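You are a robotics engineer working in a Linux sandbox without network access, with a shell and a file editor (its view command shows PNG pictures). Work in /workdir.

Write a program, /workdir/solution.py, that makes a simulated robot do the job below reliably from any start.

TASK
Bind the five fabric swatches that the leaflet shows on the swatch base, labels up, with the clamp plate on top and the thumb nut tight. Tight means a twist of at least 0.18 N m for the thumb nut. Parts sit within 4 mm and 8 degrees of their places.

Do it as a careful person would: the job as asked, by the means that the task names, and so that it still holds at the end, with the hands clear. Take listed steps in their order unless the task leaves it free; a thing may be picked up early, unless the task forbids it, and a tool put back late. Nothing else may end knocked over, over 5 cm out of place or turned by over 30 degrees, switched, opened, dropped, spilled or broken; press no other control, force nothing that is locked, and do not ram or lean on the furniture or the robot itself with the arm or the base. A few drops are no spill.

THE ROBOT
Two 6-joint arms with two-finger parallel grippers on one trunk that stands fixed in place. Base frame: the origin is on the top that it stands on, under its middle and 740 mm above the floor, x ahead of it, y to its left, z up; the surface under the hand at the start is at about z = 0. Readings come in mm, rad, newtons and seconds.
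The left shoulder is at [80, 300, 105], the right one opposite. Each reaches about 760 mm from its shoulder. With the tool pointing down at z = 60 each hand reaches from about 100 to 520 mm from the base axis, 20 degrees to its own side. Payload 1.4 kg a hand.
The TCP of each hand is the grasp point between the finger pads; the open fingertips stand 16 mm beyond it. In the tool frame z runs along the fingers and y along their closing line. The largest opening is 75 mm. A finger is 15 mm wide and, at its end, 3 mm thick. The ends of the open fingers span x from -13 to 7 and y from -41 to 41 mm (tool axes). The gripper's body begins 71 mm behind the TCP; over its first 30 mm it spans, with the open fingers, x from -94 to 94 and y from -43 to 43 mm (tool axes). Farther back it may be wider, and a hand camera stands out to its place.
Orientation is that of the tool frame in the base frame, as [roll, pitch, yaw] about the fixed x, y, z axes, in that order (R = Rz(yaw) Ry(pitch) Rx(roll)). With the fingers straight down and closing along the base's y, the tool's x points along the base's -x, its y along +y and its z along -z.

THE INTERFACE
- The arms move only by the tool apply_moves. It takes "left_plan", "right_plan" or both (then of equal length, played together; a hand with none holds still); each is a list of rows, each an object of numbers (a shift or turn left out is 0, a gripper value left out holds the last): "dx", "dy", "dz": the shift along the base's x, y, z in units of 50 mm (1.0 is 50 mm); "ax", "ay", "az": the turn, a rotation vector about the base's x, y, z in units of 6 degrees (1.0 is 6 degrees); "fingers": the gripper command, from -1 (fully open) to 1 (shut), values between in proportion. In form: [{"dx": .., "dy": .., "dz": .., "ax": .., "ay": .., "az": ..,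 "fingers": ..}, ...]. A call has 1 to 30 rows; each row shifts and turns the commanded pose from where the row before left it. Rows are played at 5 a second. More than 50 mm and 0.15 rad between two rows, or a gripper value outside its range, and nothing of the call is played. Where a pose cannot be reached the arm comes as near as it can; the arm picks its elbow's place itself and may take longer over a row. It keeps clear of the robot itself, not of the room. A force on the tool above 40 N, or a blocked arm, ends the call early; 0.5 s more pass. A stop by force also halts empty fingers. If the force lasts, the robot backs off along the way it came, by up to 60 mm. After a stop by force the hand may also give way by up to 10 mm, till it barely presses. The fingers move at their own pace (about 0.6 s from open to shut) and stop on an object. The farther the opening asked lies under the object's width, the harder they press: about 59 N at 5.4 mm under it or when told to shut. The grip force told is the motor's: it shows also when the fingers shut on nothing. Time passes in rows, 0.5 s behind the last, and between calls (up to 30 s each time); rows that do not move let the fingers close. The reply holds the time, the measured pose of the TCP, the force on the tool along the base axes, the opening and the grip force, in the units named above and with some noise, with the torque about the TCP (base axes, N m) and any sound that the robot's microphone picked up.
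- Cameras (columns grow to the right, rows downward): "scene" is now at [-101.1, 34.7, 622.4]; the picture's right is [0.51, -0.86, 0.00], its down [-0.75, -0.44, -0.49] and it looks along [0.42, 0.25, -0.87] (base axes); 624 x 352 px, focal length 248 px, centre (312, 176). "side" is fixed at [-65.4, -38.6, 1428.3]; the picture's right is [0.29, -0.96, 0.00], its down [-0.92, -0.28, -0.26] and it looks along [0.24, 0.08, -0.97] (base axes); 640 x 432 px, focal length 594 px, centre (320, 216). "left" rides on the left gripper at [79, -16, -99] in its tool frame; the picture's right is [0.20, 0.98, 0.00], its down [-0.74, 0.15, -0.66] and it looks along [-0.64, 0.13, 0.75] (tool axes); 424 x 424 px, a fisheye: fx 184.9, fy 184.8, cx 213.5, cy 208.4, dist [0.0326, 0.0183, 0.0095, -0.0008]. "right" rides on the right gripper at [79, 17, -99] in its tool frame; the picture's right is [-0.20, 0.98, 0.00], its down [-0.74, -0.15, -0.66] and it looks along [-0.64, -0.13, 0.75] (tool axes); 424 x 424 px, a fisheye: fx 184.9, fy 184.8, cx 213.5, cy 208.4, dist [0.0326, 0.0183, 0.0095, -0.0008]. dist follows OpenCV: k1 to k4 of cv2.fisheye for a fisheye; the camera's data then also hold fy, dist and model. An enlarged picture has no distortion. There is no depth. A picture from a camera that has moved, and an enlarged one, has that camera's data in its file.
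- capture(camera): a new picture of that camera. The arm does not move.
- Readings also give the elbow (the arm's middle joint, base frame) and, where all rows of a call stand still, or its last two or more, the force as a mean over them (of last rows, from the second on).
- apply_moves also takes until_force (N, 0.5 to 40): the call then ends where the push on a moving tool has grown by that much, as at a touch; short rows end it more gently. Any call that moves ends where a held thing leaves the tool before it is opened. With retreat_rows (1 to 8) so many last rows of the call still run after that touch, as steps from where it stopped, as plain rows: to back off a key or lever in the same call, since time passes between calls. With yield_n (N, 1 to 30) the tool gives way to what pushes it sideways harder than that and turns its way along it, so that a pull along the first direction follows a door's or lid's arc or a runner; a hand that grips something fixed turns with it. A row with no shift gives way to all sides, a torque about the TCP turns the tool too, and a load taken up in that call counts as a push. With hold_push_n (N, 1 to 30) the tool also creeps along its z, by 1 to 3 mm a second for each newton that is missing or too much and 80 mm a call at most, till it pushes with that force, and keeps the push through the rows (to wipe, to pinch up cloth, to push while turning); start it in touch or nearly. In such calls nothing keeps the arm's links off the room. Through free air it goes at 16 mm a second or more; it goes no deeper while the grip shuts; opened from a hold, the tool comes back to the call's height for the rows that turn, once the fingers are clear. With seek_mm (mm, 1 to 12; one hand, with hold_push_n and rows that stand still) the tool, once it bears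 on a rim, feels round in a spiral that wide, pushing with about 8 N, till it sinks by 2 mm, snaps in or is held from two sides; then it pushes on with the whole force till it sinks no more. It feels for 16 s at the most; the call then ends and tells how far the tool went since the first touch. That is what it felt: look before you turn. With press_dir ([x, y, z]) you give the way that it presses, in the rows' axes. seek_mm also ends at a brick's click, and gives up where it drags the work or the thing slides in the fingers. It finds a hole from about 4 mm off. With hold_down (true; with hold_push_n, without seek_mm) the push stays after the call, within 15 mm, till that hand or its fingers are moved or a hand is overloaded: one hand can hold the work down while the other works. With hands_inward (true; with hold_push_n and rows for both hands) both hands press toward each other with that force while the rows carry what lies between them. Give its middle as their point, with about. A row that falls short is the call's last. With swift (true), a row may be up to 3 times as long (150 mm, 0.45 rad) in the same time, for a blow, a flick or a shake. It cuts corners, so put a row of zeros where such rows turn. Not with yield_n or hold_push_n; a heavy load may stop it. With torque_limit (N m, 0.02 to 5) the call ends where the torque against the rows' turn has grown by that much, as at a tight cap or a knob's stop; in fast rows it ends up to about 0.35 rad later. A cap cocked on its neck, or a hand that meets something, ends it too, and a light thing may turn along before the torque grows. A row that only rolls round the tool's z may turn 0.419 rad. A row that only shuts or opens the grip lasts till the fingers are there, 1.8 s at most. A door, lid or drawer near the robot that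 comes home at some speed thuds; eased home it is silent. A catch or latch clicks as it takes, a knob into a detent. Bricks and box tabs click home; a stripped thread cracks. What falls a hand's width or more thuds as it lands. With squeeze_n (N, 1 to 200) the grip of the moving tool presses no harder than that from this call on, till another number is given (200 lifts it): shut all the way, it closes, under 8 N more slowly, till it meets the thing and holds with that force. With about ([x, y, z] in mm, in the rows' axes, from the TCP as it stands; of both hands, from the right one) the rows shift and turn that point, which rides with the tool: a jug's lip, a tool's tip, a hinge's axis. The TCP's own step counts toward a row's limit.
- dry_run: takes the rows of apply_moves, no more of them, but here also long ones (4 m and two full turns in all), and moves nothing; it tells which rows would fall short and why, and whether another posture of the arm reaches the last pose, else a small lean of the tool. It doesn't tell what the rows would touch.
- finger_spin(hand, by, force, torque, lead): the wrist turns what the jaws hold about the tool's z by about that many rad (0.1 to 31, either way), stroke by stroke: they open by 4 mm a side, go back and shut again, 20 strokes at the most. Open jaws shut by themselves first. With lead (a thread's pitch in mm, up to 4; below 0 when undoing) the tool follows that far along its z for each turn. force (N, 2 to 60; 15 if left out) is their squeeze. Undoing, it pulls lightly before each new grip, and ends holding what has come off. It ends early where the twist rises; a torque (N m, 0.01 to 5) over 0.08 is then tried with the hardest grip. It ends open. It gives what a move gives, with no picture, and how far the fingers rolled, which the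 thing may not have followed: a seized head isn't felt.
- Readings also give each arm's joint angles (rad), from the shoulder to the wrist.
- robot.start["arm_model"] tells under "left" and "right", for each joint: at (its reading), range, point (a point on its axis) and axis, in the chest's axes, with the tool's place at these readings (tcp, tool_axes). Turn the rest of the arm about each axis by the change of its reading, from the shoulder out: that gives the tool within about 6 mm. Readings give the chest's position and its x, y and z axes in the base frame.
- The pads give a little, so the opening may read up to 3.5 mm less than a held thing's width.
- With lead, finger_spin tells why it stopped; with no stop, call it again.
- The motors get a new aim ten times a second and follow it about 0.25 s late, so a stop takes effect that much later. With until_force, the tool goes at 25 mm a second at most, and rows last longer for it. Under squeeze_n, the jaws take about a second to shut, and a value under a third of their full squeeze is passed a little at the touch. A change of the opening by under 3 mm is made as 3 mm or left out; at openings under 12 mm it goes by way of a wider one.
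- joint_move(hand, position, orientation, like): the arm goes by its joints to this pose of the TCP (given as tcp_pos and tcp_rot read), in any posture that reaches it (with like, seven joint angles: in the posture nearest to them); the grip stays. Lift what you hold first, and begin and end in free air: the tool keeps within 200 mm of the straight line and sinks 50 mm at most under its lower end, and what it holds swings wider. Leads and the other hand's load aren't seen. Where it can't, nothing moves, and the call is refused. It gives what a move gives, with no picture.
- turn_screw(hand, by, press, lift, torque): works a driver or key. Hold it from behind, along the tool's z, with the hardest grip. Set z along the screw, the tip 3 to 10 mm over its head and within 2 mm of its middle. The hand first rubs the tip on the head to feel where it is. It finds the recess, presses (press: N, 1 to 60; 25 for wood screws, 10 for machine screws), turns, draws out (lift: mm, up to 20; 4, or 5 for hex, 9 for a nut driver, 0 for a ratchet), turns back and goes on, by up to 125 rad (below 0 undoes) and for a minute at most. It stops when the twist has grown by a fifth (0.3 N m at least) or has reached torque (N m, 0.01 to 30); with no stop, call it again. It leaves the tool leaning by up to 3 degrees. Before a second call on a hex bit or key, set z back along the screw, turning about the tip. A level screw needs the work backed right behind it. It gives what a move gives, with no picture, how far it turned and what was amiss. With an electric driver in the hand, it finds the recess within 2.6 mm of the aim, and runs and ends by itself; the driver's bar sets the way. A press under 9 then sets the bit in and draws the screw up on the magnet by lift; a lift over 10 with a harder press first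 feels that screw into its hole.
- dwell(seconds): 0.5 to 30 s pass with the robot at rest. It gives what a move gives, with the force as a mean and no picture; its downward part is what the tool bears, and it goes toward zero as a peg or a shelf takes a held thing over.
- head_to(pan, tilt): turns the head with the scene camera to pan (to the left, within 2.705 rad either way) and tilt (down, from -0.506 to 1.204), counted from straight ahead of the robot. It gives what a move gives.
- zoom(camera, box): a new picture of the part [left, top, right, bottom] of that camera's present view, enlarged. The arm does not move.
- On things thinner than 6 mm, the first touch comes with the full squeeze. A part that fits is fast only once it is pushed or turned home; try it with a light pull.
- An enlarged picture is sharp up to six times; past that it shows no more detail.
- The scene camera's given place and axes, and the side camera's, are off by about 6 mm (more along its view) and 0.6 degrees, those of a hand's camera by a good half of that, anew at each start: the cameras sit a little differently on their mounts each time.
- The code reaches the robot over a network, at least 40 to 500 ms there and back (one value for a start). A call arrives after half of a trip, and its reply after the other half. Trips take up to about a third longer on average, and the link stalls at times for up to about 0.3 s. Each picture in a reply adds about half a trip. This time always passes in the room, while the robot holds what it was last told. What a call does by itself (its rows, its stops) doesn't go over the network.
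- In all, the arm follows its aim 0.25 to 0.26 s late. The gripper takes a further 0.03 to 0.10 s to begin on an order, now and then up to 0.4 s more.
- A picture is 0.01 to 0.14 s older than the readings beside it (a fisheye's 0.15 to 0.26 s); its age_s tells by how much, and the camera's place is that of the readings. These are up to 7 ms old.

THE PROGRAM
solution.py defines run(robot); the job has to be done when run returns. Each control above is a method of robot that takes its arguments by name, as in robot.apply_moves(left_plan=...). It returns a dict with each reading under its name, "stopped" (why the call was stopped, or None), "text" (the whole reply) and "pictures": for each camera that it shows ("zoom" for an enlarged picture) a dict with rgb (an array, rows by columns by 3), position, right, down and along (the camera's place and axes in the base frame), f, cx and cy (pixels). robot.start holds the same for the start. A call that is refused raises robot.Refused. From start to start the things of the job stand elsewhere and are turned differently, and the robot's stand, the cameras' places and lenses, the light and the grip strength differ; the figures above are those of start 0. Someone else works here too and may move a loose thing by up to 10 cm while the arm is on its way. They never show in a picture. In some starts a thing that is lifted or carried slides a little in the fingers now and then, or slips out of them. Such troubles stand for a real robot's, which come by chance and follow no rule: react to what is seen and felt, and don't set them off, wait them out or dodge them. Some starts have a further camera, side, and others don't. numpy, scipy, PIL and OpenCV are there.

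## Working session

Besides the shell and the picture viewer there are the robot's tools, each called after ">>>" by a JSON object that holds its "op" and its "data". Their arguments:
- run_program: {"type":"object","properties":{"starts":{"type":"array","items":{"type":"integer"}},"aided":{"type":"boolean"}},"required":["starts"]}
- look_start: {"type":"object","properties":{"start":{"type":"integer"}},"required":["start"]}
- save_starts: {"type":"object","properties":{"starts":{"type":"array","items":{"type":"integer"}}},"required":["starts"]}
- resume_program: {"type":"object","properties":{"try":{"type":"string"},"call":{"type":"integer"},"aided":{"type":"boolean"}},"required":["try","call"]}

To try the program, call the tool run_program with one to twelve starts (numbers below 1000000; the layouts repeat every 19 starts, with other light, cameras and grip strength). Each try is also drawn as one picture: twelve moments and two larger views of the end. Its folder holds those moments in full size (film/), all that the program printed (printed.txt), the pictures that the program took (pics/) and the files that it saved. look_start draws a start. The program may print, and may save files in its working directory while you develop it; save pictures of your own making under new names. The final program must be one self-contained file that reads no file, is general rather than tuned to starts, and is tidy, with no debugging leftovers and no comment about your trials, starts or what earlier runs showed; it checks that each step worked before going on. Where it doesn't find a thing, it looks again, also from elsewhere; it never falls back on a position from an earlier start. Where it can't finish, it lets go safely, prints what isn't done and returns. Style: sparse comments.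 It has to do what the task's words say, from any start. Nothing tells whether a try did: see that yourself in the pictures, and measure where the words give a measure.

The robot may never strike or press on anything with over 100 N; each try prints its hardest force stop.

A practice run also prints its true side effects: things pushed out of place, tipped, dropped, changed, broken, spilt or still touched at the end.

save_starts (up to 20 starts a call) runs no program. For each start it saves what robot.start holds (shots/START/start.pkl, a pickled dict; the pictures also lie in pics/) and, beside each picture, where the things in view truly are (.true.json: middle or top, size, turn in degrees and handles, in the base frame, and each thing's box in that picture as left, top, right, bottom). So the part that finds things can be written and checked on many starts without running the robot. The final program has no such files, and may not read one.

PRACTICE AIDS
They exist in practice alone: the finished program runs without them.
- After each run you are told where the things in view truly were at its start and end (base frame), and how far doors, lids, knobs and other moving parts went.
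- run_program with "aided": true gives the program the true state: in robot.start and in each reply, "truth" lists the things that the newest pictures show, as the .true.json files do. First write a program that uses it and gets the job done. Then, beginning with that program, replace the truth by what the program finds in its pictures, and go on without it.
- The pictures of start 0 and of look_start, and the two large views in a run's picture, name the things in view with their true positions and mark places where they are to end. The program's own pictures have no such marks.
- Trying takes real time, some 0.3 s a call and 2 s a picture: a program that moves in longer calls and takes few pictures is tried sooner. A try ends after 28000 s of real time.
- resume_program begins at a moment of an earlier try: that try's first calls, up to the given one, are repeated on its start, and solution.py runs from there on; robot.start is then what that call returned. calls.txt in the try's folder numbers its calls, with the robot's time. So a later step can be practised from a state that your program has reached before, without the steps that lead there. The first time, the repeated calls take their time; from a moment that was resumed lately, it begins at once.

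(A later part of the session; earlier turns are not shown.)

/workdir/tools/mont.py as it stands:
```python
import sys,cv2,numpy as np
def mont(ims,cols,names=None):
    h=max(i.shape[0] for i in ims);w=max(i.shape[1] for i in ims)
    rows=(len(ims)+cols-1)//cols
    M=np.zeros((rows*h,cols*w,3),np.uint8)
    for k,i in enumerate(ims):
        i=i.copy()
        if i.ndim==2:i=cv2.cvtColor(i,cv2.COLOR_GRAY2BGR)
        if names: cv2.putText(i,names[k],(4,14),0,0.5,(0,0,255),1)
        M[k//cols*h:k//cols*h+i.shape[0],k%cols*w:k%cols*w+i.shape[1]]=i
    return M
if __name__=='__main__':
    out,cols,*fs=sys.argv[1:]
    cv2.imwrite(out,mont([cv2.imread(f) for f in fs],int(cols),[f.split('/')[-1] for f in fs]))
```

View /workdir/tmp/a.png

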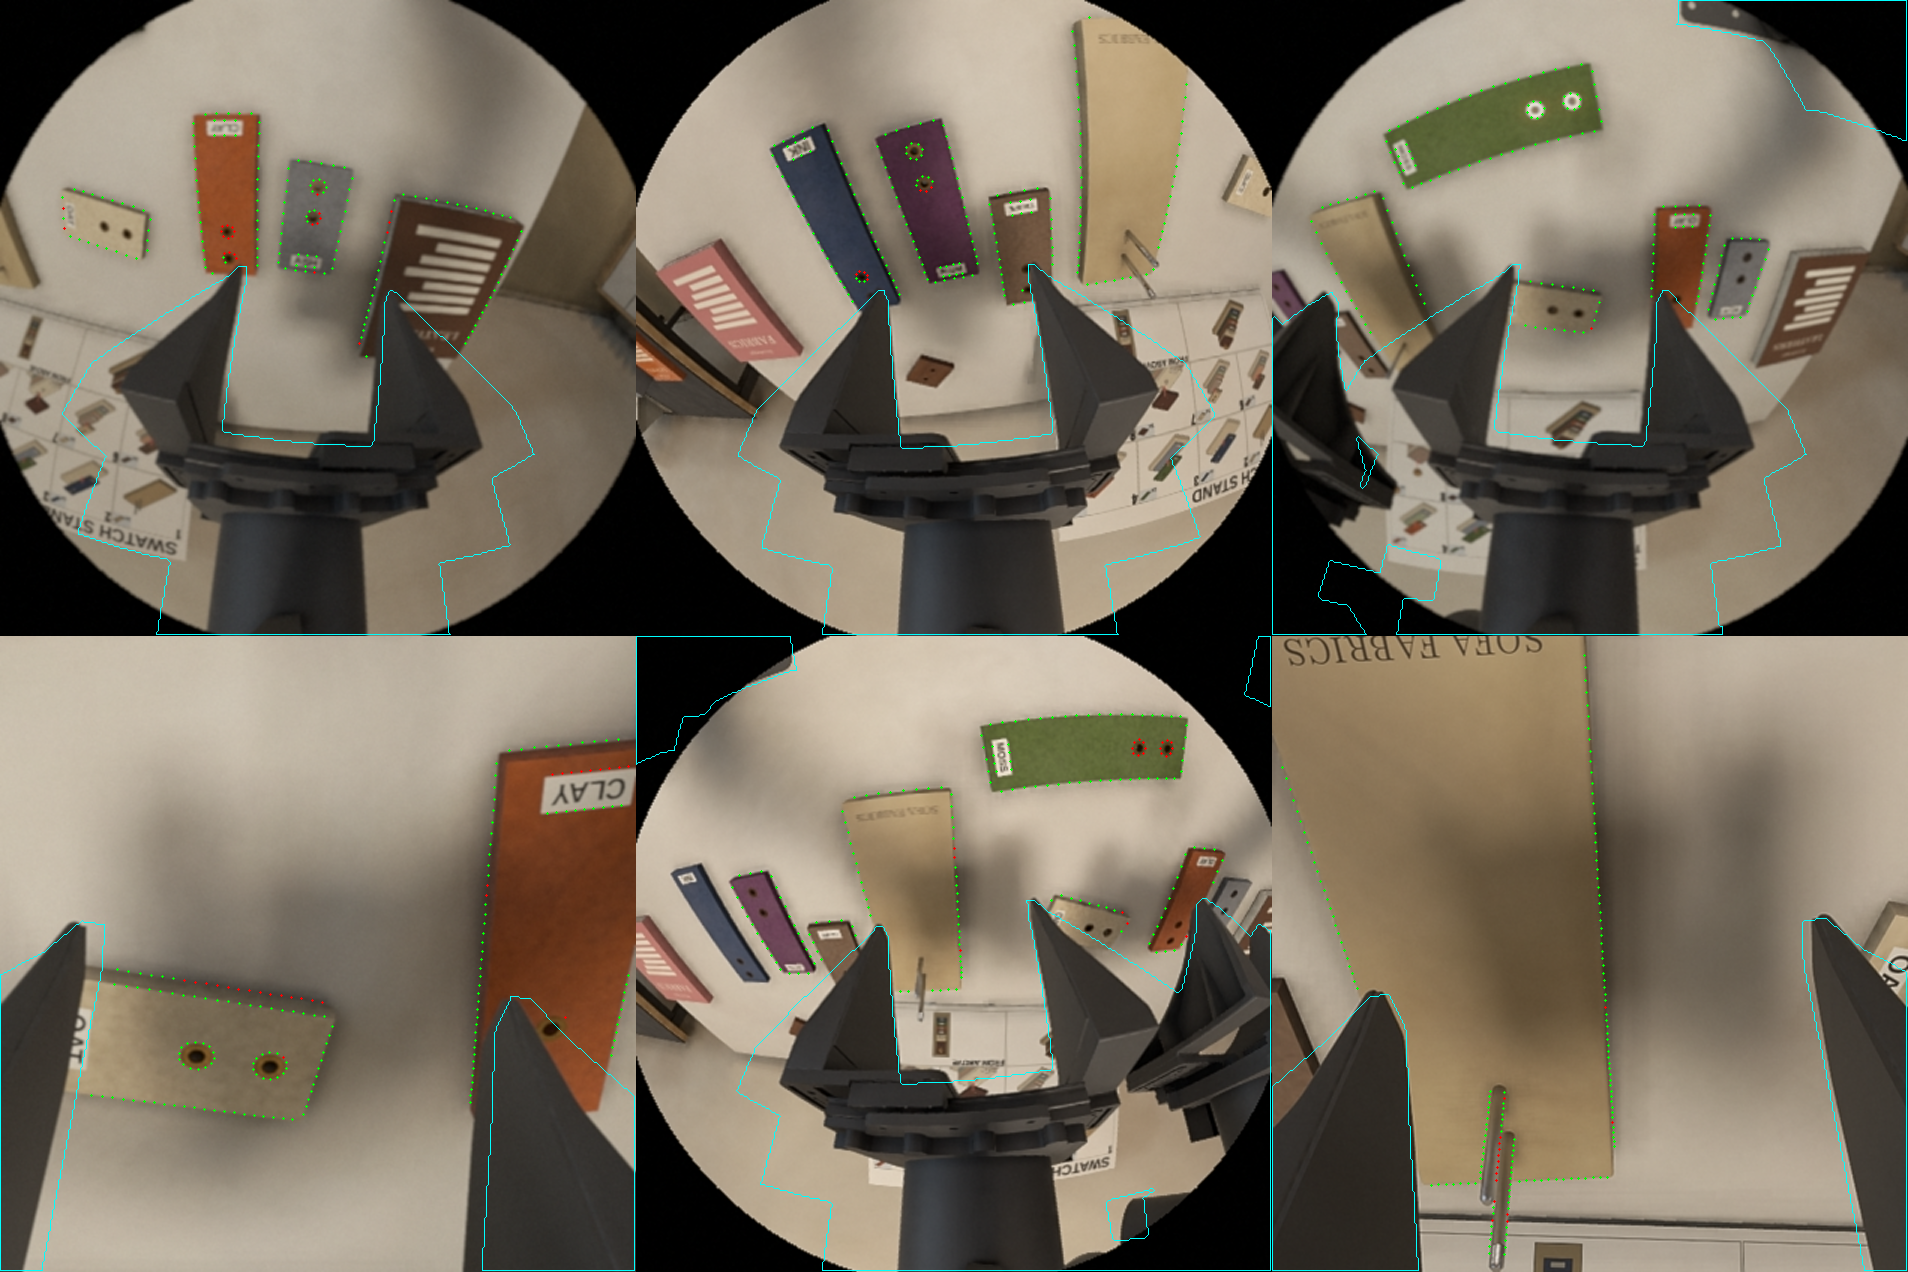

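View /workdir/tmp/b.png

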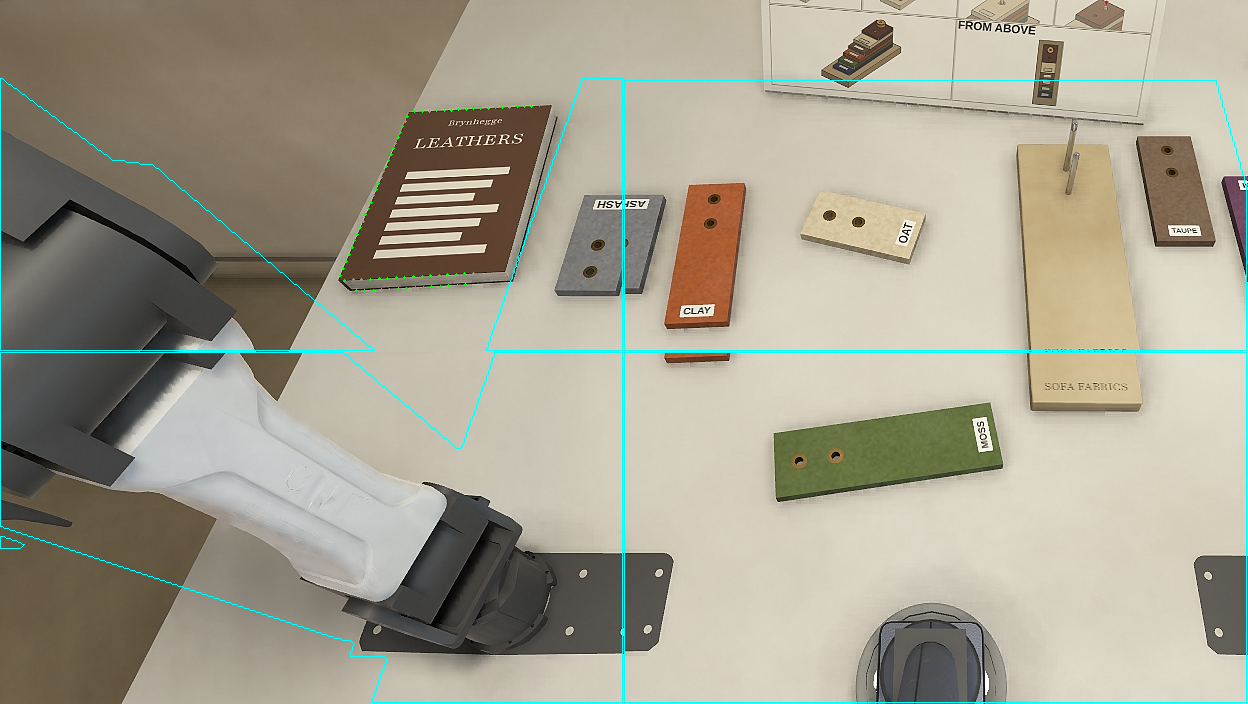

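```bash
cd /workdir; ls; wc -l src/* exp/* tools/*
```

```text
exp
pics
runs
shots
solution.py
src
start0
tmp
tools
  205 src/a_geometry.py
  133 src/b_things.py
  349 src/c_world.py
    1 exp/O1.txt
    1 exp/P1.txt
   60 exp/cal1.py
   11 exp/cal2.py
   26 exp/cal3.py
   33 exp/cal4.py
   18 exp/cal5.py
   35 exp/dev.py
   21 exp/e1.py
   16 exp/e2.py
   24 exp/e2b.py
   25 exp/e3.py
   90 exp/lib0.py
   34 exp/off.py
   20 exp/t1.py
   16 tools/kin0.py
   14 tools/mont.py
    8 tools/tab.py
 1140 total
```

```bash
cd /workdir; cat src/a_geometry.py src/b_things.py
```

```text
"""Binds five swatches on the swatch base, lays the clamp plate on top and tightens the thumb nut.

Lengths are in mm. Every part has its frame on its underside, at the hole for the threaded post,
with x toward the label, so that all frames line up in the finished stack.
"""
import itertools
import math

import cv2
import numpy as np
from scipy.spatial import ConvexHull
from scipy.spatial.transform import Rotation

SIDE = {"left": 1, "right": -1}
DEG = math.pi / 180


class Failed(Exception):
    """A step did not work."""


# ---------------------------------------------------------------- geometry

def rot(v):
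    angle = math.sqrt(v[0] * v[0] + v[1] * v[1] + v[2] * v[2])
    if angle < 1e-12:
        return np.eye(3)
    k = np.array([[0, -v[2], v[1]], [v[2], 0, -v[0]], [-v[1], v[0], 0]]) / angle
    return np.eye(3) + math.sin(angle) * k + (1 - math.cos(angle)) * k @ k


def rotvec(R):
    return Rotation.from_matrix(R[:3, :3]).as_rotvec()


def pose(p=(0, 0, 0), R=None):
    T = np.eye(4)
    T[:3, 3] = p
    if R is not None:
        T[:3, :3] = R
    return T


def flat(x, y, yaw, z=0.0):
    return pose((x, y, z), rot((0, 0, yaw)))


def twist(v):
    return pose(v[:3], rot(v[3:6]))


def inv(T):
    return pose(-T[:3, :3].T @ T[:3, 3], T[:3, :3].T)


def apply(T, points):
    return np.asarray(points, float) @ T[:3, :3].T + T[:3, 3]


def shifted(T, d):
    return pose(T[:3, 3] + d, T[:3, :3])


def between(A, B, t):
    return pose(A[:3, 3] + t * (B[:3, 3] - A[:3, 3]), rot(t * rotvec(B[:3, :3] @ A[:3, :3].T)) @ A[:3, :3])


def heading(T):
    return math.atan2(T[1, 0], T[0, 0])


def slope(T):
    return math.acos(min(1.0, abs(T[2, 2])))


def wrap(angle):
    return (angle + math.pi) % (2 * math.pi) - math.pi


def norm(v):
    return np.linalg.norm(v, axis=-1)


def hull(points):
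    """A convex solid as the rows (normal, offset) of its faces."""
    return np.unique(ConvexHull(np.array(points, float)).equations.round(6), axis=0)


def corners(lo, hi):
    return np.array(list(itertools.product(*zip(lo, hi))), float)


def box(lo, hi):
    return hull(corners(lo, hi))


def prism(x, y, radius, z0, z1):
    turn = np.arange(8) * math.pi / 4
    return hull([(x + 1.08 * radius * math.cos(a), y + 1.08 * radius * math.sin(a), z) for a in turn for z in (z0, z1)])


def placed(solid, T):
    return solid @ inv(T)


def distance(solid, points):
    return (points @ solid[:, :3].T + solid[:, 3]).max(-1)


def hidden(solids, eye, points, margin=0.0):
    """Which of the points have a solid between them and the eye."""
    out = np.zeros(len(points), bool)
    rays = points - eye
    for solid in solids:
        start = solid[:, :3] @ eye + solid[:, 3] - margin
        rate = rays @ solid[:, :3].T
        t = -start / np.where(abs(rate) < 1e-9, 1e-9, rate)
        enter = np.where(rate < 0, t, 0).max(1)
        leave = np.where(rate >= 0, t, 1 - (1.5 * margin + 0.5) / norm(rays)[:, None]).min(1)
        out |= enter < leave
    return out


# ---------------------------------------------------------------- the arm

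DOWN = np.diag([-1.0, 1.0, -1.0])
Q_MIN = np.array([-2.583, -1.536, 0.035, -1.536, 0.035, -2.059])
Q_MAX = np.array([3.019, 2.059, 3.054, 1.536, 3.107, 2.059])
Q_ZERO = np.array([0, 0, 1, 1, 1, 0]) * math.pi / 2
LINKS = [(0, 0, 0), (20, 0, 0), (0, 0, 264), (245, 0, 60), (0, 0, -74), (0, 0, 0)]
JOINT_AXES = (2, 1, 1, 1, 0, 2)
TOOL = pose((-44, 0, -166.3), DOWN)
TIP = 16.0
OPEN = 75.0


def shoulder(hand):
    return np.array([60.0, 300.0 * SIDE[hand], 105.0])


def frames(hand, q):
    """The six link frames and the tool frame, for one set of joint angles or many."""
    s = SIDE[hand]
    angles = (np.asarray(q) - Q_ZERO) * (-s, 1, 1, 1, s, s)
    T, out = pose(shoulder(hand)), []
    for k, (link, axis) in enumerate(zip(LINKS, JOINT_AXES)):
        step = np.tile(pose(link), angles.shape[:-1] + (1, 1))
        i, j = (axis + 1) % 3, (axis + 2) % 3
        step[..., i, i] = step[..., j, j] = np.cos(angles[..., k])
        step[..., j, i] = np.sin(angles[..., k])
        step[..., i, j] = -step[..., j, i]
        T = T @ step
        out.append(T)
    return out + [T @ TOOL]


def forward(hand, q):
    return frames(hand, q)[-1]


def inverse(hand, T):
    """Joint angles for a tool pose, whatever the joints' limits; None beyond the arm's length."""
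    s, R = SIDE[hand], T[:3, :3] @ DOWN
    wrist = T[:3, 3] - R @ TOOL[:3, 3] - shoulder(hand)
    azimuth = math.atan2(wrist[1], wrist[0])
    M = rot((0, 0, -azimuth)) @ R
    pitch, lean, roll = math.atan2(M[0, 2], M[2, 2]), -math.asin(max(-1, min(1, M[1, 2]))), math.atan2(M[1, 0], M[1, 1])
    x, z = math.hypot(wrist[0], wrist[1]) - 20 + 74 * math.sin(pitch), wrist[2] + 74 * math.cos(pitch)
    a, b, d = 264, math.hypot(245, 60), math.hypot(x, z)
    if not a - b + 1 < d < a + b - 0.01:
        return None
    q1 = math.atan2(x, z) - math.acos((a * a + d * d - b * b) / (2 * a * d))
    q2 = math.pi - math.acos((a * a + b * b - d * d) / (2 * a * b)) + math.atan2(60, 245)
    return np.array([-s * azimuth, q1, q2, pitch + math.pi - q1 - q2, math.pi / 2 + s * lean, s * roll])


def slack(q):
    """How far the joints are from their ends and the elbow from being stretched."""
    if q is None:
        return -1.0
    return min((q - Q_MIN).min(), (Q_MAX - q).min(), (q[2] - 0.55) / 3)


def hand_pose(p, yaw, tilt=0.0):
    """Fingers down, the camera behind them as seen along yaw; tilt swings the fingers forward."""
    return pose(p, rot((0, 0, yaw)) @ rot((0, -tilt, 0)) @ DOWN)


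def lens(hand):
    s = SIDE[hand]
    axes = [[0.2029 * s, -0.7385, -0.643], [0.9792, 0.1531 * s, 0.1331 * s], [0.0, -0.6567, 0.7542]]
    return pose((79.1, -16.75 * s, -98.7), Rotation.from_matrix(axes).as_matrix())


LENS = {hand: lens(hand) for hand in SIDE}
FINGER_CUTS = [(17, -5, 4, 3.5), (2, -14, 7, 6), (-60, -58, 14, 34), (-78, -58, 14, 34)]
FINGERS = {s: [hull([(x, s * y, z) for z, x0, x1, thick in pair for x in (x0, x1) for y in (-0.5, thick)])
               for pair in zip(FINGER_CUTS, FINGER_CUTS[1:])] for s in (1, -1)}
PALM = [box((-96, -62, -104), (0, 62, -66)), box((-82, -38, -210), (-6, 38, -100))]
CAMERA_STALK = hull(np.vstack([corners((62, -38, -132), (100, 38, -84)), corners((-20, -15, -150), (0, 15, -115))]))
LINK_SOLIDS = [box((-42, -48, -50), (58, 48, 38)), box((-42, -50, -30), (42, 50, 305)),
               box((-42, -45, -25), (280, 45, 100)), box((-38, -42, -110), (75, 42, 35))]
FOOT_PLATES = [box((22, 300 * s - 102, 0), (98, 300 * s + 102, 5)) for s in (1, -1)]
PEDESTALS = [prism(60, 300 * s, 42, 0, 62) for s in (1, -1)]
MAST = [prism(0, 0, 56, 0, 32), hull(np.vstack([corners((-36, -36, 0), (36, 36, 0)), corners((-130, -36, 560), (-10, 36, 560))]))]


# ---------------------------------------------------------------- the things

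ORDER = ["blue", "green", "orange", "brown", "cream", "plate"]
THICK = 10.0
BASE_TOP = 16.0
POSTS = [(0.0, 87.0), (30.0, 74.0)]
POST_RADIUS = 3.0
NUT_HEIGHT = 14.0


def line(a, b, step):
    a, b = np.array(a, float), np.array(b, float)
    n = max(2, int(norm(b - a) / step))
    return a + np.outer((np.arange(n) + 0.5) / n, b - a), np.tile((b - a) / norm(b - a), (n, 1))


def ring(x, z, radius, step):
    n = int(np.clip(2 * math.pi * radius / step, 8, 40))
    a = np.arange(n) * 2 * math.pi / n
    return (np.column_stack([x + radius * np.cos(a), radius * np.sin(a), np.full(n, z)]),
            np.column_stack([np.sin(a), -np.cos(a), np.zeros(n)]))


def flanks(x, radius, z0, z1, eye, step):
    toward = math.atan2(eye[1], eye[0] - x)
    spread = math.acos(min(1.0, radius / math.hypot(eye[0] - x, eye[1])))
    ends = [(x + radius * math.cos(a), radius * math.sin(a)) for a in (toward + spread, toward - spread)]
    return [line((*ends[0], z1), (*ends[0], z0), step), line((*ends[1], z0), (*ends[1], z1), step)]


class Block:
    """A flat box. Its edges() are the lines that a camera at eye sees, as points and directions."""
    periods = 2

    def __init__(self, x0, x1, half, height, colour):
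        self.lo, self.hi = np.array([x0, -half, 0.0]), np.array([x1, half, height])
        self.colour = colour
        self.middle = (self.lo + self.hi) / 2
        self.solids = [box(self.lo, self.hi)]

    def outline(self):
        (x0, y0, _), (x1, y1, _) = self.lo, self.hi
        return np.array([(x0, y0), (x0, y1), (x1, y1), (x1, y0)])

    def edges(self, eye, pixel):
        out, top, step = [], self.hi[2], max(2.5, 7 * pixel)
        points = self.outline()
        for a, b in zip(points, np.roll(points, -1, 0)):
            along = (b - a) / norm(b - a)
            a, b = a + 2 * along, b - 2 * along
            facing = (eye[:2] - a) @ (-along[1], along[0])
            side = top * facing / norm(eye - (*(a + b) / 2, top)) / pixel
            if side > 0:
                out.append(line((*a, 0), (*b, 0), step))
            if side <= 0 or side > 6:
                out.append(line((*a, top), (*b, top), step))
        return out


class Swatch(Block):
    periods = 1

    def __init__(self, length, colour):
        super().__init__(-20, length - 20, 28, THICK, colour)
        self.label = self.hi[0] - 12

    def edges(self, eye, pixel):
        out, step = super().edges(eye, pixel), max(2.0, 5 * pixel)
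        if pixel < 1.6:
            out += [ring(x, THICK + 0.2, 7, step) for x, _ in POSTS]
            a, b = self.label - 6.5, self.label + 6.5
            out += [line((a, -14, THICK), (a, 14, THICK), step), line((b, 14, THICK), (b, -14, THICK), step)]
        return out


class Plate(Block):
    def __init__(self, colour):
        super().__init__(-20, 50, 28, THICK, colour)

    def edges(self, eye, pixel):
        holes = [ring(x, THICK, 3.65, max(1.5, 5 * pixel)) for x, _ in POSTS]
        return super().edges(eye, pixel) + (holes if pixel < 0.9 else [])


class Base(Block):
    periods = 1

    def __init__(self, colour):
        super().__init__(-40, 215, 47, BASE_TOP, colour)
        self.solids += [prism(x, 0, POST_RADIUS, BASE_TOP, top) for x, top in POSTS]

    def edges(self, eye, pixel):
        out = super().edges(eye, pixel)
        if pixel < 1.4:
            for x, top in POSTS:
                out += flanks(x, POST_RADIUS, BASE_TOP + 6, top - 3, eye, max(3.0, 5 * pixel))
        return out


class Nut(Block):
    periods = 0

    def __init__(self, colour):
        super().__init__(-13, 13, 13, NUT_HEIGHT, colour)
        self.solids = [prism(0, 0, 12.2, 0, NUT_HEIGHT)]

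    def edges(self, eye, pixel):
        step = max(1.5, 4 * pixel)
        points, ways = ring(0, 0, 12.7, step)
        facing = (points[:, :2] * (eye[:2] - points[:, :2])).sum(1) > 0
        points[:, 2] = np.where(facing, 0.3, NUT_HEIGHT - 0.6)
        out = [(points[k], ways[k]) for k in (facing, ~facing) if k.any()]
        if facing.sum() > len(facing) / 3:
            out += flanks(0, 12.8, 2, NUT_HEIGHT - 2, eye, step)
        return out + ([ring(0, NUT_HEIGHT, 3.25, step)] if pixel < 0.9 else [])


THINGS = {
    "base": Base((0, 0, 0)),
    "blue": Swatch(210, (0, 0, 0)),
    "green": Swatch(185, (0, 0, 0)),
    "orange": Swatch(160, (0, 0, 0)),
    "purple": Swatch(160, (0, 0, 0)),
    "brown": Swatch(135, (0, 0, 0)),
    "cream": Swatch(110, (0, 0, 0)),
    "grey": Swatch(110, (0, 0, 0)),
    "plate": Plate((0, 0, 0)),
    "nut": Nut((0, 0, 0)),
    "pink book": Block(-105, 105, 74, 18, (0, 0, 0)),
    "brown book": Block(-105, 105, 74, 18, (0, 0, 0)),
}
```

```bash
cd /workdir; cat src/c_world.py exp/dev.py exp/t1.py
```

```text
# ---------------------------------------------------------------- pictures

class View:
    """A picture with its lens, the camera's pose as read, and the arms' state at the time."""

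    def __init__(self, camera, picture, q, width):
        self.camera, self.q, self.width = camera, dict(q), dict(width)
        axes = np.column_stack([picture["right"], picture["down"], picture["along"]])
        self.read = pose(picture["position"], Rotation.from_matrix(axes).as_matrix())
        if camera in SIDE:
            exact = inverse(camera, self.read @ inv(LENS[camera]))
            if exact is not None:
                self.q[camera] = exact
        self.focal = np.array([picture["f"], picture.get("fy", picture["f"])])
        self.centre = np.array([picture["cx"], picture["cy"]]) - 0.5
        self.fisheye = picture.get("dist") if picture.get("model") == "fisheye" else None
        self.rgb = np.asarray(picture["rgb"])
        self.size = np.array(self.rgb.shape[1::-1])
        self.smooth = cv2.GaussianBlur(self.rgb.astype(np.float32), (0, 0), 0.7)
        self.tensor = None

    def project(self, points):
        """Pixels of points given in the camera's frame."""
        if self.fisheye is None:
            return points[..., :2] / np.maximum(points[..., 2:], 1e-3) * self.focal + self.centre
        r = norm(points[..., :2]) + 1e-9
        t = np.arctan2(r, points[..., 2])
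        bent = t * np.polyval([*self.fisheye[::-1], 1], t * t)
        return points[..., :2] * (bent / r)[..., None] * self.focal + self.centre

    def shows(self, pixels, border=4):
        inside = ((pixels > border) & (pixels < self.size - 1 - border)).all(-1)
        if self.fisheye is not None:
            inside &= norm((pixels - self.centre) / self.focal) < 1.17
        return inside

    def sample(self, pixels, image=None):
        pixels = np.asarray(pixels, np.float32)
        grid = pixels.reshape(len(pixels), -1, 2)
        found = cv2.remap(self.smooth if image is None else image, grid, None, cv2.INTER_LINEAR,
                          borderMode=cv2.BORDER_REPLICATE)
        return found.reshape(pixels.shape[:-1] + (-1,))

    def edge_offsets(self, pixels, normals, reach):
        """How far along its normal the best edge lies from each pixel; nan where there is none."""
        s = np.arange(-reach - 1.5, reach + 1.51, 0.5)
        across = pixels[:, None] + s[:, None] * normals[:, None]
        tangents = normals[:, None, ::-1] * (1, -1)
        profile = sum(self.sample(across + k * tangents) for k in (-1.5, -0.5, 0.5, 1.5)) / 4
        slopes = cv2.GaussianBlur(norm(profile[:, 2:] - profile[:, :-2]), (5, 1), 1)
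        a, b, c, s = slopes[:, :-2], slopes[:, 1:-1], slopes[:, 2:], s[2:-2]
        merit = np.where((b > a) & (b >= c) & (b > 2.5), b * np.exp(-0.7 * (s / reach) ** 2), 0)
        rows, best = np.arange(len(pixels)), merit.argmax(1)
        a, b, c = a[rows, best], b[rows, best], c[rows, best]
        return np.where(merit[rows, best] > 0, s[best] + 0.25 * (a - c) / np.minimum(a - 2 * b + c, -1e-6), np.nan)

    def edge_strength(self, pixels, normals):
        """From 0 to 1, how well an edge with that normal is borne out near each pixel."""
        if self.tensor is None:
            gx, gy = (cv2.Sobel(self.smooth, cv2.CV_32F, *d, scale=1 / 8) for d in ((1, 0), (0, 1)))
            tensor = np.dstack([(gx * gx).sum(2), (gx * gy).sum(2), (gy * gy).sum(2)])
            self.tensor = cv2.GaussianBlur(tensor / (tensor[..., :1] + tensor[..., 2:] + 60), (0, 0), 2)
        nx, ny = normals.T
        weights = np.column_stack([1.5 * nx * nx - 0.5 * ny * ny, 4 * nx * ny, 1.5 * ny * ny - 0.5 * nx * nx])
        return (self.sample(pixels, self.tensor) * weights).sum(-1) / 1.5


class Outline:
    """The points of one thing that lie on edges in one view."""

    def __init__(self, view, name, points, ways, groups):
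        self.view, self.name, self.points, self.ways, self.groups = view, name, points, ways, groups

    def project(self, eye, T):
        relative = inv(eye) @ T
        pixels = self.view.project(apply(relative, self.points))
        tangents = self.view.project(apply(relative, self.points + 0.1 * self.ways)) - pixels
        return pixels, tangents[:, ::-1] * (1, -1) / (norm(tangents)[:, None] + 1e-12)

    def rates(self, eye, T):
        """How the pixels move with a shift and a turn (about the base origin) of the thing."""
        points, back = apply(T, self.points), inv(eye)
        pixels = self.view.project(apply(back, points))
        moves = [0 * points + axis for axis in np.eye(3)] + [np.cross(axis, points) for axis in np.eye(3)]
        return np.stack([(self.view.project(apply(back, points + 1e-5 * m)) - pixels) / 1e-5 for m in moves], -1)


# ---------------------------------------------------------------- what is where

def spread(mm, degrees):
    return np.r_[np.broadcast_to(mm, 3), np.broadcast_to(degrees, 3) * DEG]


LYING = spread((4, 4, 0.02), (0.02, 0.02, 4))
PLAY = np.array([0.08, 0.08, 0.08, 0.16, 0.16, 0.2]) * DEG
EDGE_NOISE = 1.2


class World:
    """One Kalman filter for the errors of the arms and cameras and for the poses of the things.

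    A thing's pose is kept relative to its holder: the table (None), a hand or the swatch base.
    """

    def __init__(self):
        priors = {"scene": spread((4, 4, 8), 0.6)}
        for hand in SIDE:
            priors[hand, "foot"] = spread(14, (0.7, 0.7, 0.2))
            priors[hand, "joints"] = np.array([0.8, 1, 1, 3, 2.5, 2]) * DEG
            priors[hand, "sag"] = np.array([0.3, 0.3, 0.3, 0.3, 0.3, 0.3]) * DEG
            priors[hand, "play"] = PLAY
            priors[hand] = spread((2.2, 2.2, 4), 0.4)
        priors.update({name: LYING for name in THINGS})
        self.index = {key: np.arange(6 * k, 6 * k + 6) for k, key in enumerate(priors)}
        self.x = np.zeros(6 * len(priors))
        self.P = np.diag(np.concatenate(list(priors.values())) ** 2)
        self.nominal, self.holder = {}, {}
        self.q, self.width, self.seen_at = {}, {}, {}
        self.leaflet = None
        self.random = np.random.default_rng(0)
        for hand in SIDE:
            q = inverse(hand, hand_pose((380, 280 * SIDE[hand], 100), 0))
            tcp = self.tool(hand, q)[:3, 3]
            J = self.jacobian(lambda x: shifted(self.tool(hand, q, x), -tcp), self.arm_keys(hand))[:3]
            self.P -= self.P @ J.T @ np.linalg.solve(J @ self.P @ J.T + 25 * np.eye(3), J @ self.P)

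    def arm_keys(self, hand):
        return [(hand, part) for part in ("foot", "joints", "sag", "play")]

    def foot(self, hand, x):
        return pose(shoulder(hand)) @ twist(x[self.index[hand, "foot"]]) @ pose(-shoulder(hand))

    def joint_errors(self, hand, q, x):
        a, b, c = q[1], q[1] + q[2] - math.pi / 2, q[1] + q[2] + q[3] - math.pi
        loads = np.array([q[0], math.sin(a), math.cos(b), 2 * math.sin(c) + math.cos(q[5]), math.sin(q[5]), q[5]])
        return x[self.index[hand, "joints"]] + x[self.index[hand, "play"]] + x[self.index[hand, "sag"]] * loads

    def tool(self, hand, q=None, x=None):
        """Where the tool truly is when the joints read q."""
        q, x = self.q[hand] if q is None else q, self.x if x is None else x
        return self.foot(hand, x) @ forward(hand, q + self.joint_errors(hand, q, x))

    def joints(self, hand, T):
        """What the joints must read for the tool to be truly at T."""
        q = inverse(hand, inv(self.foot(hand, self.x)) @ T)
        if q is None:
            return None
        return q - self.joint_errors(hand, q - self.joint_errors(hand, q, self.x), self.x)

    def eye(self, view, x=None):
        x = self.x if x is None else x
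        mount = view.read if view.camera == "scene" else self.tool(view.camera, view.q[view.camera], x) @ LENS[view.camera]
        return mount @ twist(x[self.index[view.camera]])

    def own(self, name, x=None):
        """A thing's pose relative to its holder."""
        x, middle = self.x if x is None else x, THINGS[name].middle
        return self.nominal[name] @ pose(middle) @ twist(x[self.index[name]]) @ pose(-middle)

    def pose(self, name, q=None, x=None):
        holder, q = self.holder[name], q or self.q
        if holder is None:
            return self.own(name, x)
        return (self.tool(holder, q[holder], x) if holder in SIDE else self.pose(holder, q, x)) @ self.own(name, x)

    def keys(self, name):
        holder = self.holder[name]
        return [name] + ([] if holder is None else self.arm_keys(holder) if holder in SIDE else self.keys(holder))

    def put(self, name, T, holder=None, doubt=LYING):
        i = self.index[name]
        self.nominal[name], self.holder[name] = T, holder
        self.x[i] = self.P[i, :] = self.P[:, i] = 0
        self.P[i, i] = doubt ** 2

    def loosen(self, name, doubt):
        self.P[self.index[name], self.index[name]] += doubt ** 2

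    def forget(self, name):
        self.nominal.pop(name, None)
        self.holder.pop(name, None)

    def held(self, hand):
        return next((name for name, holder in self.holder.items() if holder == hand), None)

    def jacobian(self, function, keys, x=None):
        x = self.x if x is None else x
        back, J = inv(function(x)), np.zeros((6, len(x)))
        for i in np.concatenate([self.index[key] for key in keys]):
            step = x.copy()
            step[i] += 1e-6
            D = (function(step) @ back) / 1e-6
            J[:, i] = D[0, 3], D[1, 3], D[2, 3], D[2, 1], D[0, 2], D[1, 0]
        return J

    def age(self, hand, q):
        """The joints' play is known the less the farther they have moved since the last picture."""
        moved = abs(q - self.seen_at.get(hand, q))
        self.seen_at[hand] = q
        keep = np.exp(-(moved + moved.max()) / 0.8)
        i = self.index[hand, "play"]
        self.x[i] *= keep
        self.P[i, :] *= keep[:, None]
        self.P[:, i] *= keep
        self.P[i, i] += PLAY ** 2 * (1 - keep ** 2)

    def arm_solids(self, hand, q, width, own_eye=False):
        T = self.tool(hand, q)
        solids = [placed(solid, T @ pose((0, s * width / 2, 0))) for s in FINGERS for solid in FINGERS[s]]
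        solids += [placed(solid, T) for solid in PALM + ([] if own_eye else [CAMERA_STALK])]
        links = frames(hand, q + self.joint_errors(hand, q, self.x))
        return solids + [placed(solid, self.foot(hand, self.x) @ F) for solid, F in zip(LINK_SOLIDS, links)]

    def robot_solids(self, view):
        solids = PEDESTALS + MAST
        for hand in SIDE:
            solids = solids + self.arm_solids(hand, view.q[hand], view.width[hand], hand == view.camera)
        return solids

    def outlines(self, view, names, x):
        eye, robot, out = self.eye(view, x), self.robot_solids(view), []
        poses = {name: self.pose(name, view.q, x) for name in self.holder}
        solids = {name: [placed(solid, T) for solid in THINGS[name].solids] for name, T in poses.items()}
        for name in names:
            thing, T = THINGS[name], poses[name]
            local = apply(inv(T), eye[:3, 3])
            pixel = norm(local - np.clip(local, thing.lo, thing.hi) / 2 - thing.middle / 2) / view.focal[0]
            if pixel > 2.2:
                continue
            edges = thing.edges(local, pixel)
            points, ways = (np.vstack(part) for part in zip(*edges))
            groups = np.repeat(np.arange(len(edges)), [len(p) for p, _ in edges])
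            spots = apply(T, points)
            seen = view.shows(view.project(apply(inv(eye), spots)))
            if seen.sum() < 8:
                continue
            others = [solid for other in solids if other != name for solid in solids[other]]
            seen &= ~hidden(robot + others, eye[:3, 3], spots, 0.5 + 1.5 * pixel)
            for solid in solids[name][1:]:
                seen &= ~hidden([solid], eye[:3, 3], spots, 1.0) | (distance(solid, spots) < 0.5)
            if seen.sum() >= 8:
                out.append(Outline(view, name, points[seen], ways[seen], groups[seen]))
        return out

    def linearise(self, outlines, x):
        """For each outline, how its pixels move with the state."""
        eyes, things, out = {}, {}, []
        for o in outlines:
            view = o.view
            if view not in eyes:
                keys = [view.camera] + (self.arm_keys(view.camera) if view.camera in SIDE else [])
                eyes[view] = self.jacobian(lambda y: self.eye(view, y), keys, x)
            if o.name not in things:
                things[o.name] = self.jacobian(lambda y: self.pose(o.name, view.q, y), self.keys(o.name), x)
            out.append(o.rates(self.eye(view, x), self.pose(o.name, view.q, x)) @ (things[o.name] - eyes[view]))
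        return out

    def traces(self, outlines, x):
        eyes = {view: self.eye(view, x) for view in {o.view for o in outlines}}
        return [o.project(eyes[o.view], self.pose(o.name, o.view.q, x)) for o in outlines]

    def guesses(self, outlines):
        """States to start a fit from: the present one and, if it is vague, the best of many drawn round it."""
        rates = self.linearise(outlines, self.x)
        root = np.linalg.cholesky(self.P + 1e-14 * np.eye(len(self.x)))
        if max(np.median(norm((J @ root).reshape(len(J), -1))) for J in rates) < 3:
            return [self.x]
        traces = self.traces(outlines, self.x)
        every = max(1, sum(len(J) for J in rates) // 250)

        def merit(draws):
            total = 0
            for o, J, (pixels, normals) in zip(outlines, rates, traces):
                moved = pixels[::every] + np.moveaxis(J[::every] @ (root @ draws.T), 2, 0)
                total = total + o.view.edge_strength(moved, normals[::every]).sum(1)
            return total

        draws = self.random.normal(size=(1500, len(self.x))) * 1.15
        for width in (0.25, 0.12):
            best = draws[np.argsort(-merit(draws))[:12]]
            trials = best[:, None] + width * self.random.normal(size=(12, 60, len(self.x)))
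            trials[:, 0] = best
            draws = trials[np.arange(12), merit(trials.reshape(720, -1)).reshape(12, 60).argmax(1)]
        return [self.x + root @ draw for draw in draws[np.argsort(-merit(draws))[:3]]] + [self.x]

    def refine(self, views, names, x):
        """Pulls the outlines onto the pictures' edges. Returns state, covariance and what each edge bore out."""
        prior = np.linalg.inv(self.P + 1e-14 * np.eye(len(x)))
        for reach in (9, 6, 4, 2.5, 2.5):
            if reach in (9, 4):
                outlines = [o for view in views for o in self.outlines(view, names, x)]
                if not outlines:
                    return x, self.P, {}
                rates = self.linearise(outlines, x)
            traces = self.traces(outlines, x)
            offsets = np.concatenate([o.view.edge_offsets(*trace, reach) for o, trace in zip(outlines, traces)])
            J = np.vstack([np.einsum("ni,nik->nk", normals, R) for (_, normals), R in zip(traces, rates)])
            found, offsets, step = np.isfinite(offsets), np.nan_to_num(offsets), np.zeros(len(x))
            for scale in (1, 0.5, 0.3, 0.25):
                weights = found / (1 + ((offsets - J @ step) / (scale * reach)) ** 2) ** 2 / EDGE_NOISE ** 2
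                information = prior + J.T @ (J * weights[:, None])
                left = offsets - J @ step
                step = np.linalg.solve(information, J.T @ (weights * offsets) + prior @ (self.x - x))
            x = x + step
        hits, tally = found & (abs(left) < 1.2), {}
        for o, part in zip(outlines, np.split(hits, np.cumsum([len(o.points) for o in outlines]))):
            tally.setdefault(o.name, []).extend(
                (part[o.groups == g].sum(), (o.groups == g).sum()) for g in np.unique(o.groups))
        return x, np.linalg.inv(information), tally

    def fit(self, views, names, needed=()):
        """Learns from the views. Returns, for the things in view, whether they are where they were thought to be.

        Nothing is learnt unless the needed things are borne out.
        """
        names, verdict = [name for name in names if name in self.holder], {}
        for view in views:
            if view.camera in SIDE:
                self.age(view.camera, view.q[view.camera])
        outlines = [o for view in views for o in self.outlines(view, names, self.x)]
        starts = self.guesses(outlines) if outlines else []
        while starts:
            best = None
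            for start in starts:
                result = self.refine(views, names, start)
                hits, total = np.sum([(0, 0)] + [edge for edges in result[2].values() for edge in edges], 0)
                if best is None or hits > best[0]:
                    best = hits, result
                if hits > 0.88 * total:
                    break
            x, P, tally = best[1]
            good = {name: borne_out(edges) for name, edges in tally.items()}
            verdict.update(good)
            if all(good.values()):
                if all(good.get(name) for name in needed):
                    self.x, self.P = x, (P + P.T) / 2
                break
            names = [name for name in tally if good[name]]
            starts = [x] if names else []
        return verdict


def borne_out(edges):
    """Whether enough of a thing's edges, each given as (points found, points tried), were found."""
    shares = [hits / tried for hits, tried in edges if tried >= 3]
    hits, tried = np.sum(edges, 0)
    return bool(len(shares) >= 2 and hits > 0.55 * tried and np.mean(shares) > 0.62)
import sys,pickle,glob,time,os
sys.path[:0]=['/workdir/tools']
from mont import mont
_src=''.join(open(f).read() for f in sorted(glob.glob('/workdir/src/[a-y]_*.py')))
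open('/workdir/tmp/built.py','w').write(_src)
exec(compile(_src,'/workdir/tmp/built.py','exec'))
np.set_printoptions(precision=2,suppress=True,linewidth=170)
NAMES={'swatch base':'base','clamp plate':'plate','thumb nut':'nut','pink catalogue':'pink book','brown catalogue':'brown book'}
def short(n): return NAMES.get(n,n.split()[0])
def truth_pose(t):
    th=THINGS[short(t['name'])];T=flat(t['centre'][0],t['centre'][1],math.radians(t['yaw']-90))
    return T@pose(-th.middle*(1,1,0))
def rundir(s): return glob.glob(f'/workdir/runs/00[78]_start{s}')[0]
def mkview(l):
    r=l['read'];return View(l['cam'],l['pic'],{h:np.delete(np.array(r[h+'_joint angles']),2) for h in SIDE},{h:r[h+'_width'] for h in SIDE})
def load(s):
    L=pickle.load(open((rundir(s) if isinstance(s,int) else s)+'/log.pkl','rb'))
    for l in L: l['view']=mkview(l)
    return L
def draw(W,view,names=None,k=1.5,solids=False):
    im=cv2.resize(view.rgb[:,:,::-1],None,fx=k,fy=k,interpolation=cv2.INTER_CUBIC);eye=W.eye(view)
    if solids:
        u,v=np.meshgrid(np.arange(0,im.shape[1],2),np.arange(0,im.shape[0],2));d=(np.dstack([u,v]).reshape(-1,2)/k-view.centre)/view.focal
        if view.fisheye is None: D=np.c_[d,np.ones(len(d))]
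        else:
            r=norm(d)+1e-9;t=r.copy()
            for _ in range(8): t=r/np.polyval([*view.fisheye[::-1],1],t*t)
            D=np.c_[d/r[:,None]*np.sin(t)[:,None],np.cos(t)]
        m=hidden(W.robot_solids(view)+FOOT_PLATES,eye[:3,3],apply(eye,D*2000)).reshape(u.shape).astype(np.uint8)
        cs,_=cv2.findContours(m,cv2.RETR_LIST,cv2.CHAIN_APPROX_NONE);cv2.drawContours(im,[c*2 for c in cs],-1,(255,255,0),1)
    os_=W.outlines(view,names or list(W.holder),W.x)
    for o,(px,n) in zip(os_,W.traces(os_,W.x)):
        e=view.edge_offsets(px,n,2.5)
        for p,ee in zip(px,e): cv2.circle(im,tuple(((p+.5)*k-.5).round().astype(int)),1,(0,255,0) if abs(ee)<1.2 else (0,0,255),-1)
    return im
from dev import *
def run(s,show=False):
    L=load(s);W=World();W.q=L[0]['view'].q;ims=[];out=[]
    T={t['name']:t for l in L[::-1] for t in l['truth']};T0={t['name']:t for t in L[0]['start']['truth']}
    for l in L: T.update({t['name']:t for t in l['truth']})
    for n,t in T.items():
        if n!='leaflet': W.put(short(n),truth_pose(t),None,spread((.4,.4,.02),(.02,.02,.3)))
    t0=time.time();tiles=[l['view'] for l in L if l['tag']=='tile']
    v=W.fit(tiles,THINGS);out.append('scene %d %s'%(len(v),[n for n in v if not v[n]]))
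    if show: ims+=[draw(W,tiles[i],k=1,solids=True) for i in (0,1,3,4)]
    for l in L:
        if l['cam']!='scene':
            v=W.fit([l['view']],THINGS);out.append('%s%s %d%s'%(l['cam'][0],l['tag'],len(v),[n for n in v if not v[n]] or ''))
            l['eye']=W.eye(l['view'])
            if show and l['tag'] in('v0','v1','tips1'): ims.append(draw(W,l['view'],solids=True))
    print(s,'%.1fs'%(time.time()-t0),'; '.join(out))
    if show: cv2.imwrite('/workdir/tmp/a.png',mont(ims[4:],3));cv2.imwrite('/workdir/tmp/b.png',mont(ims[:4],2))
    return W,L
if __name__=='__main__':
    for s in map(int,sys.argv[1:]): run(s,True)
```

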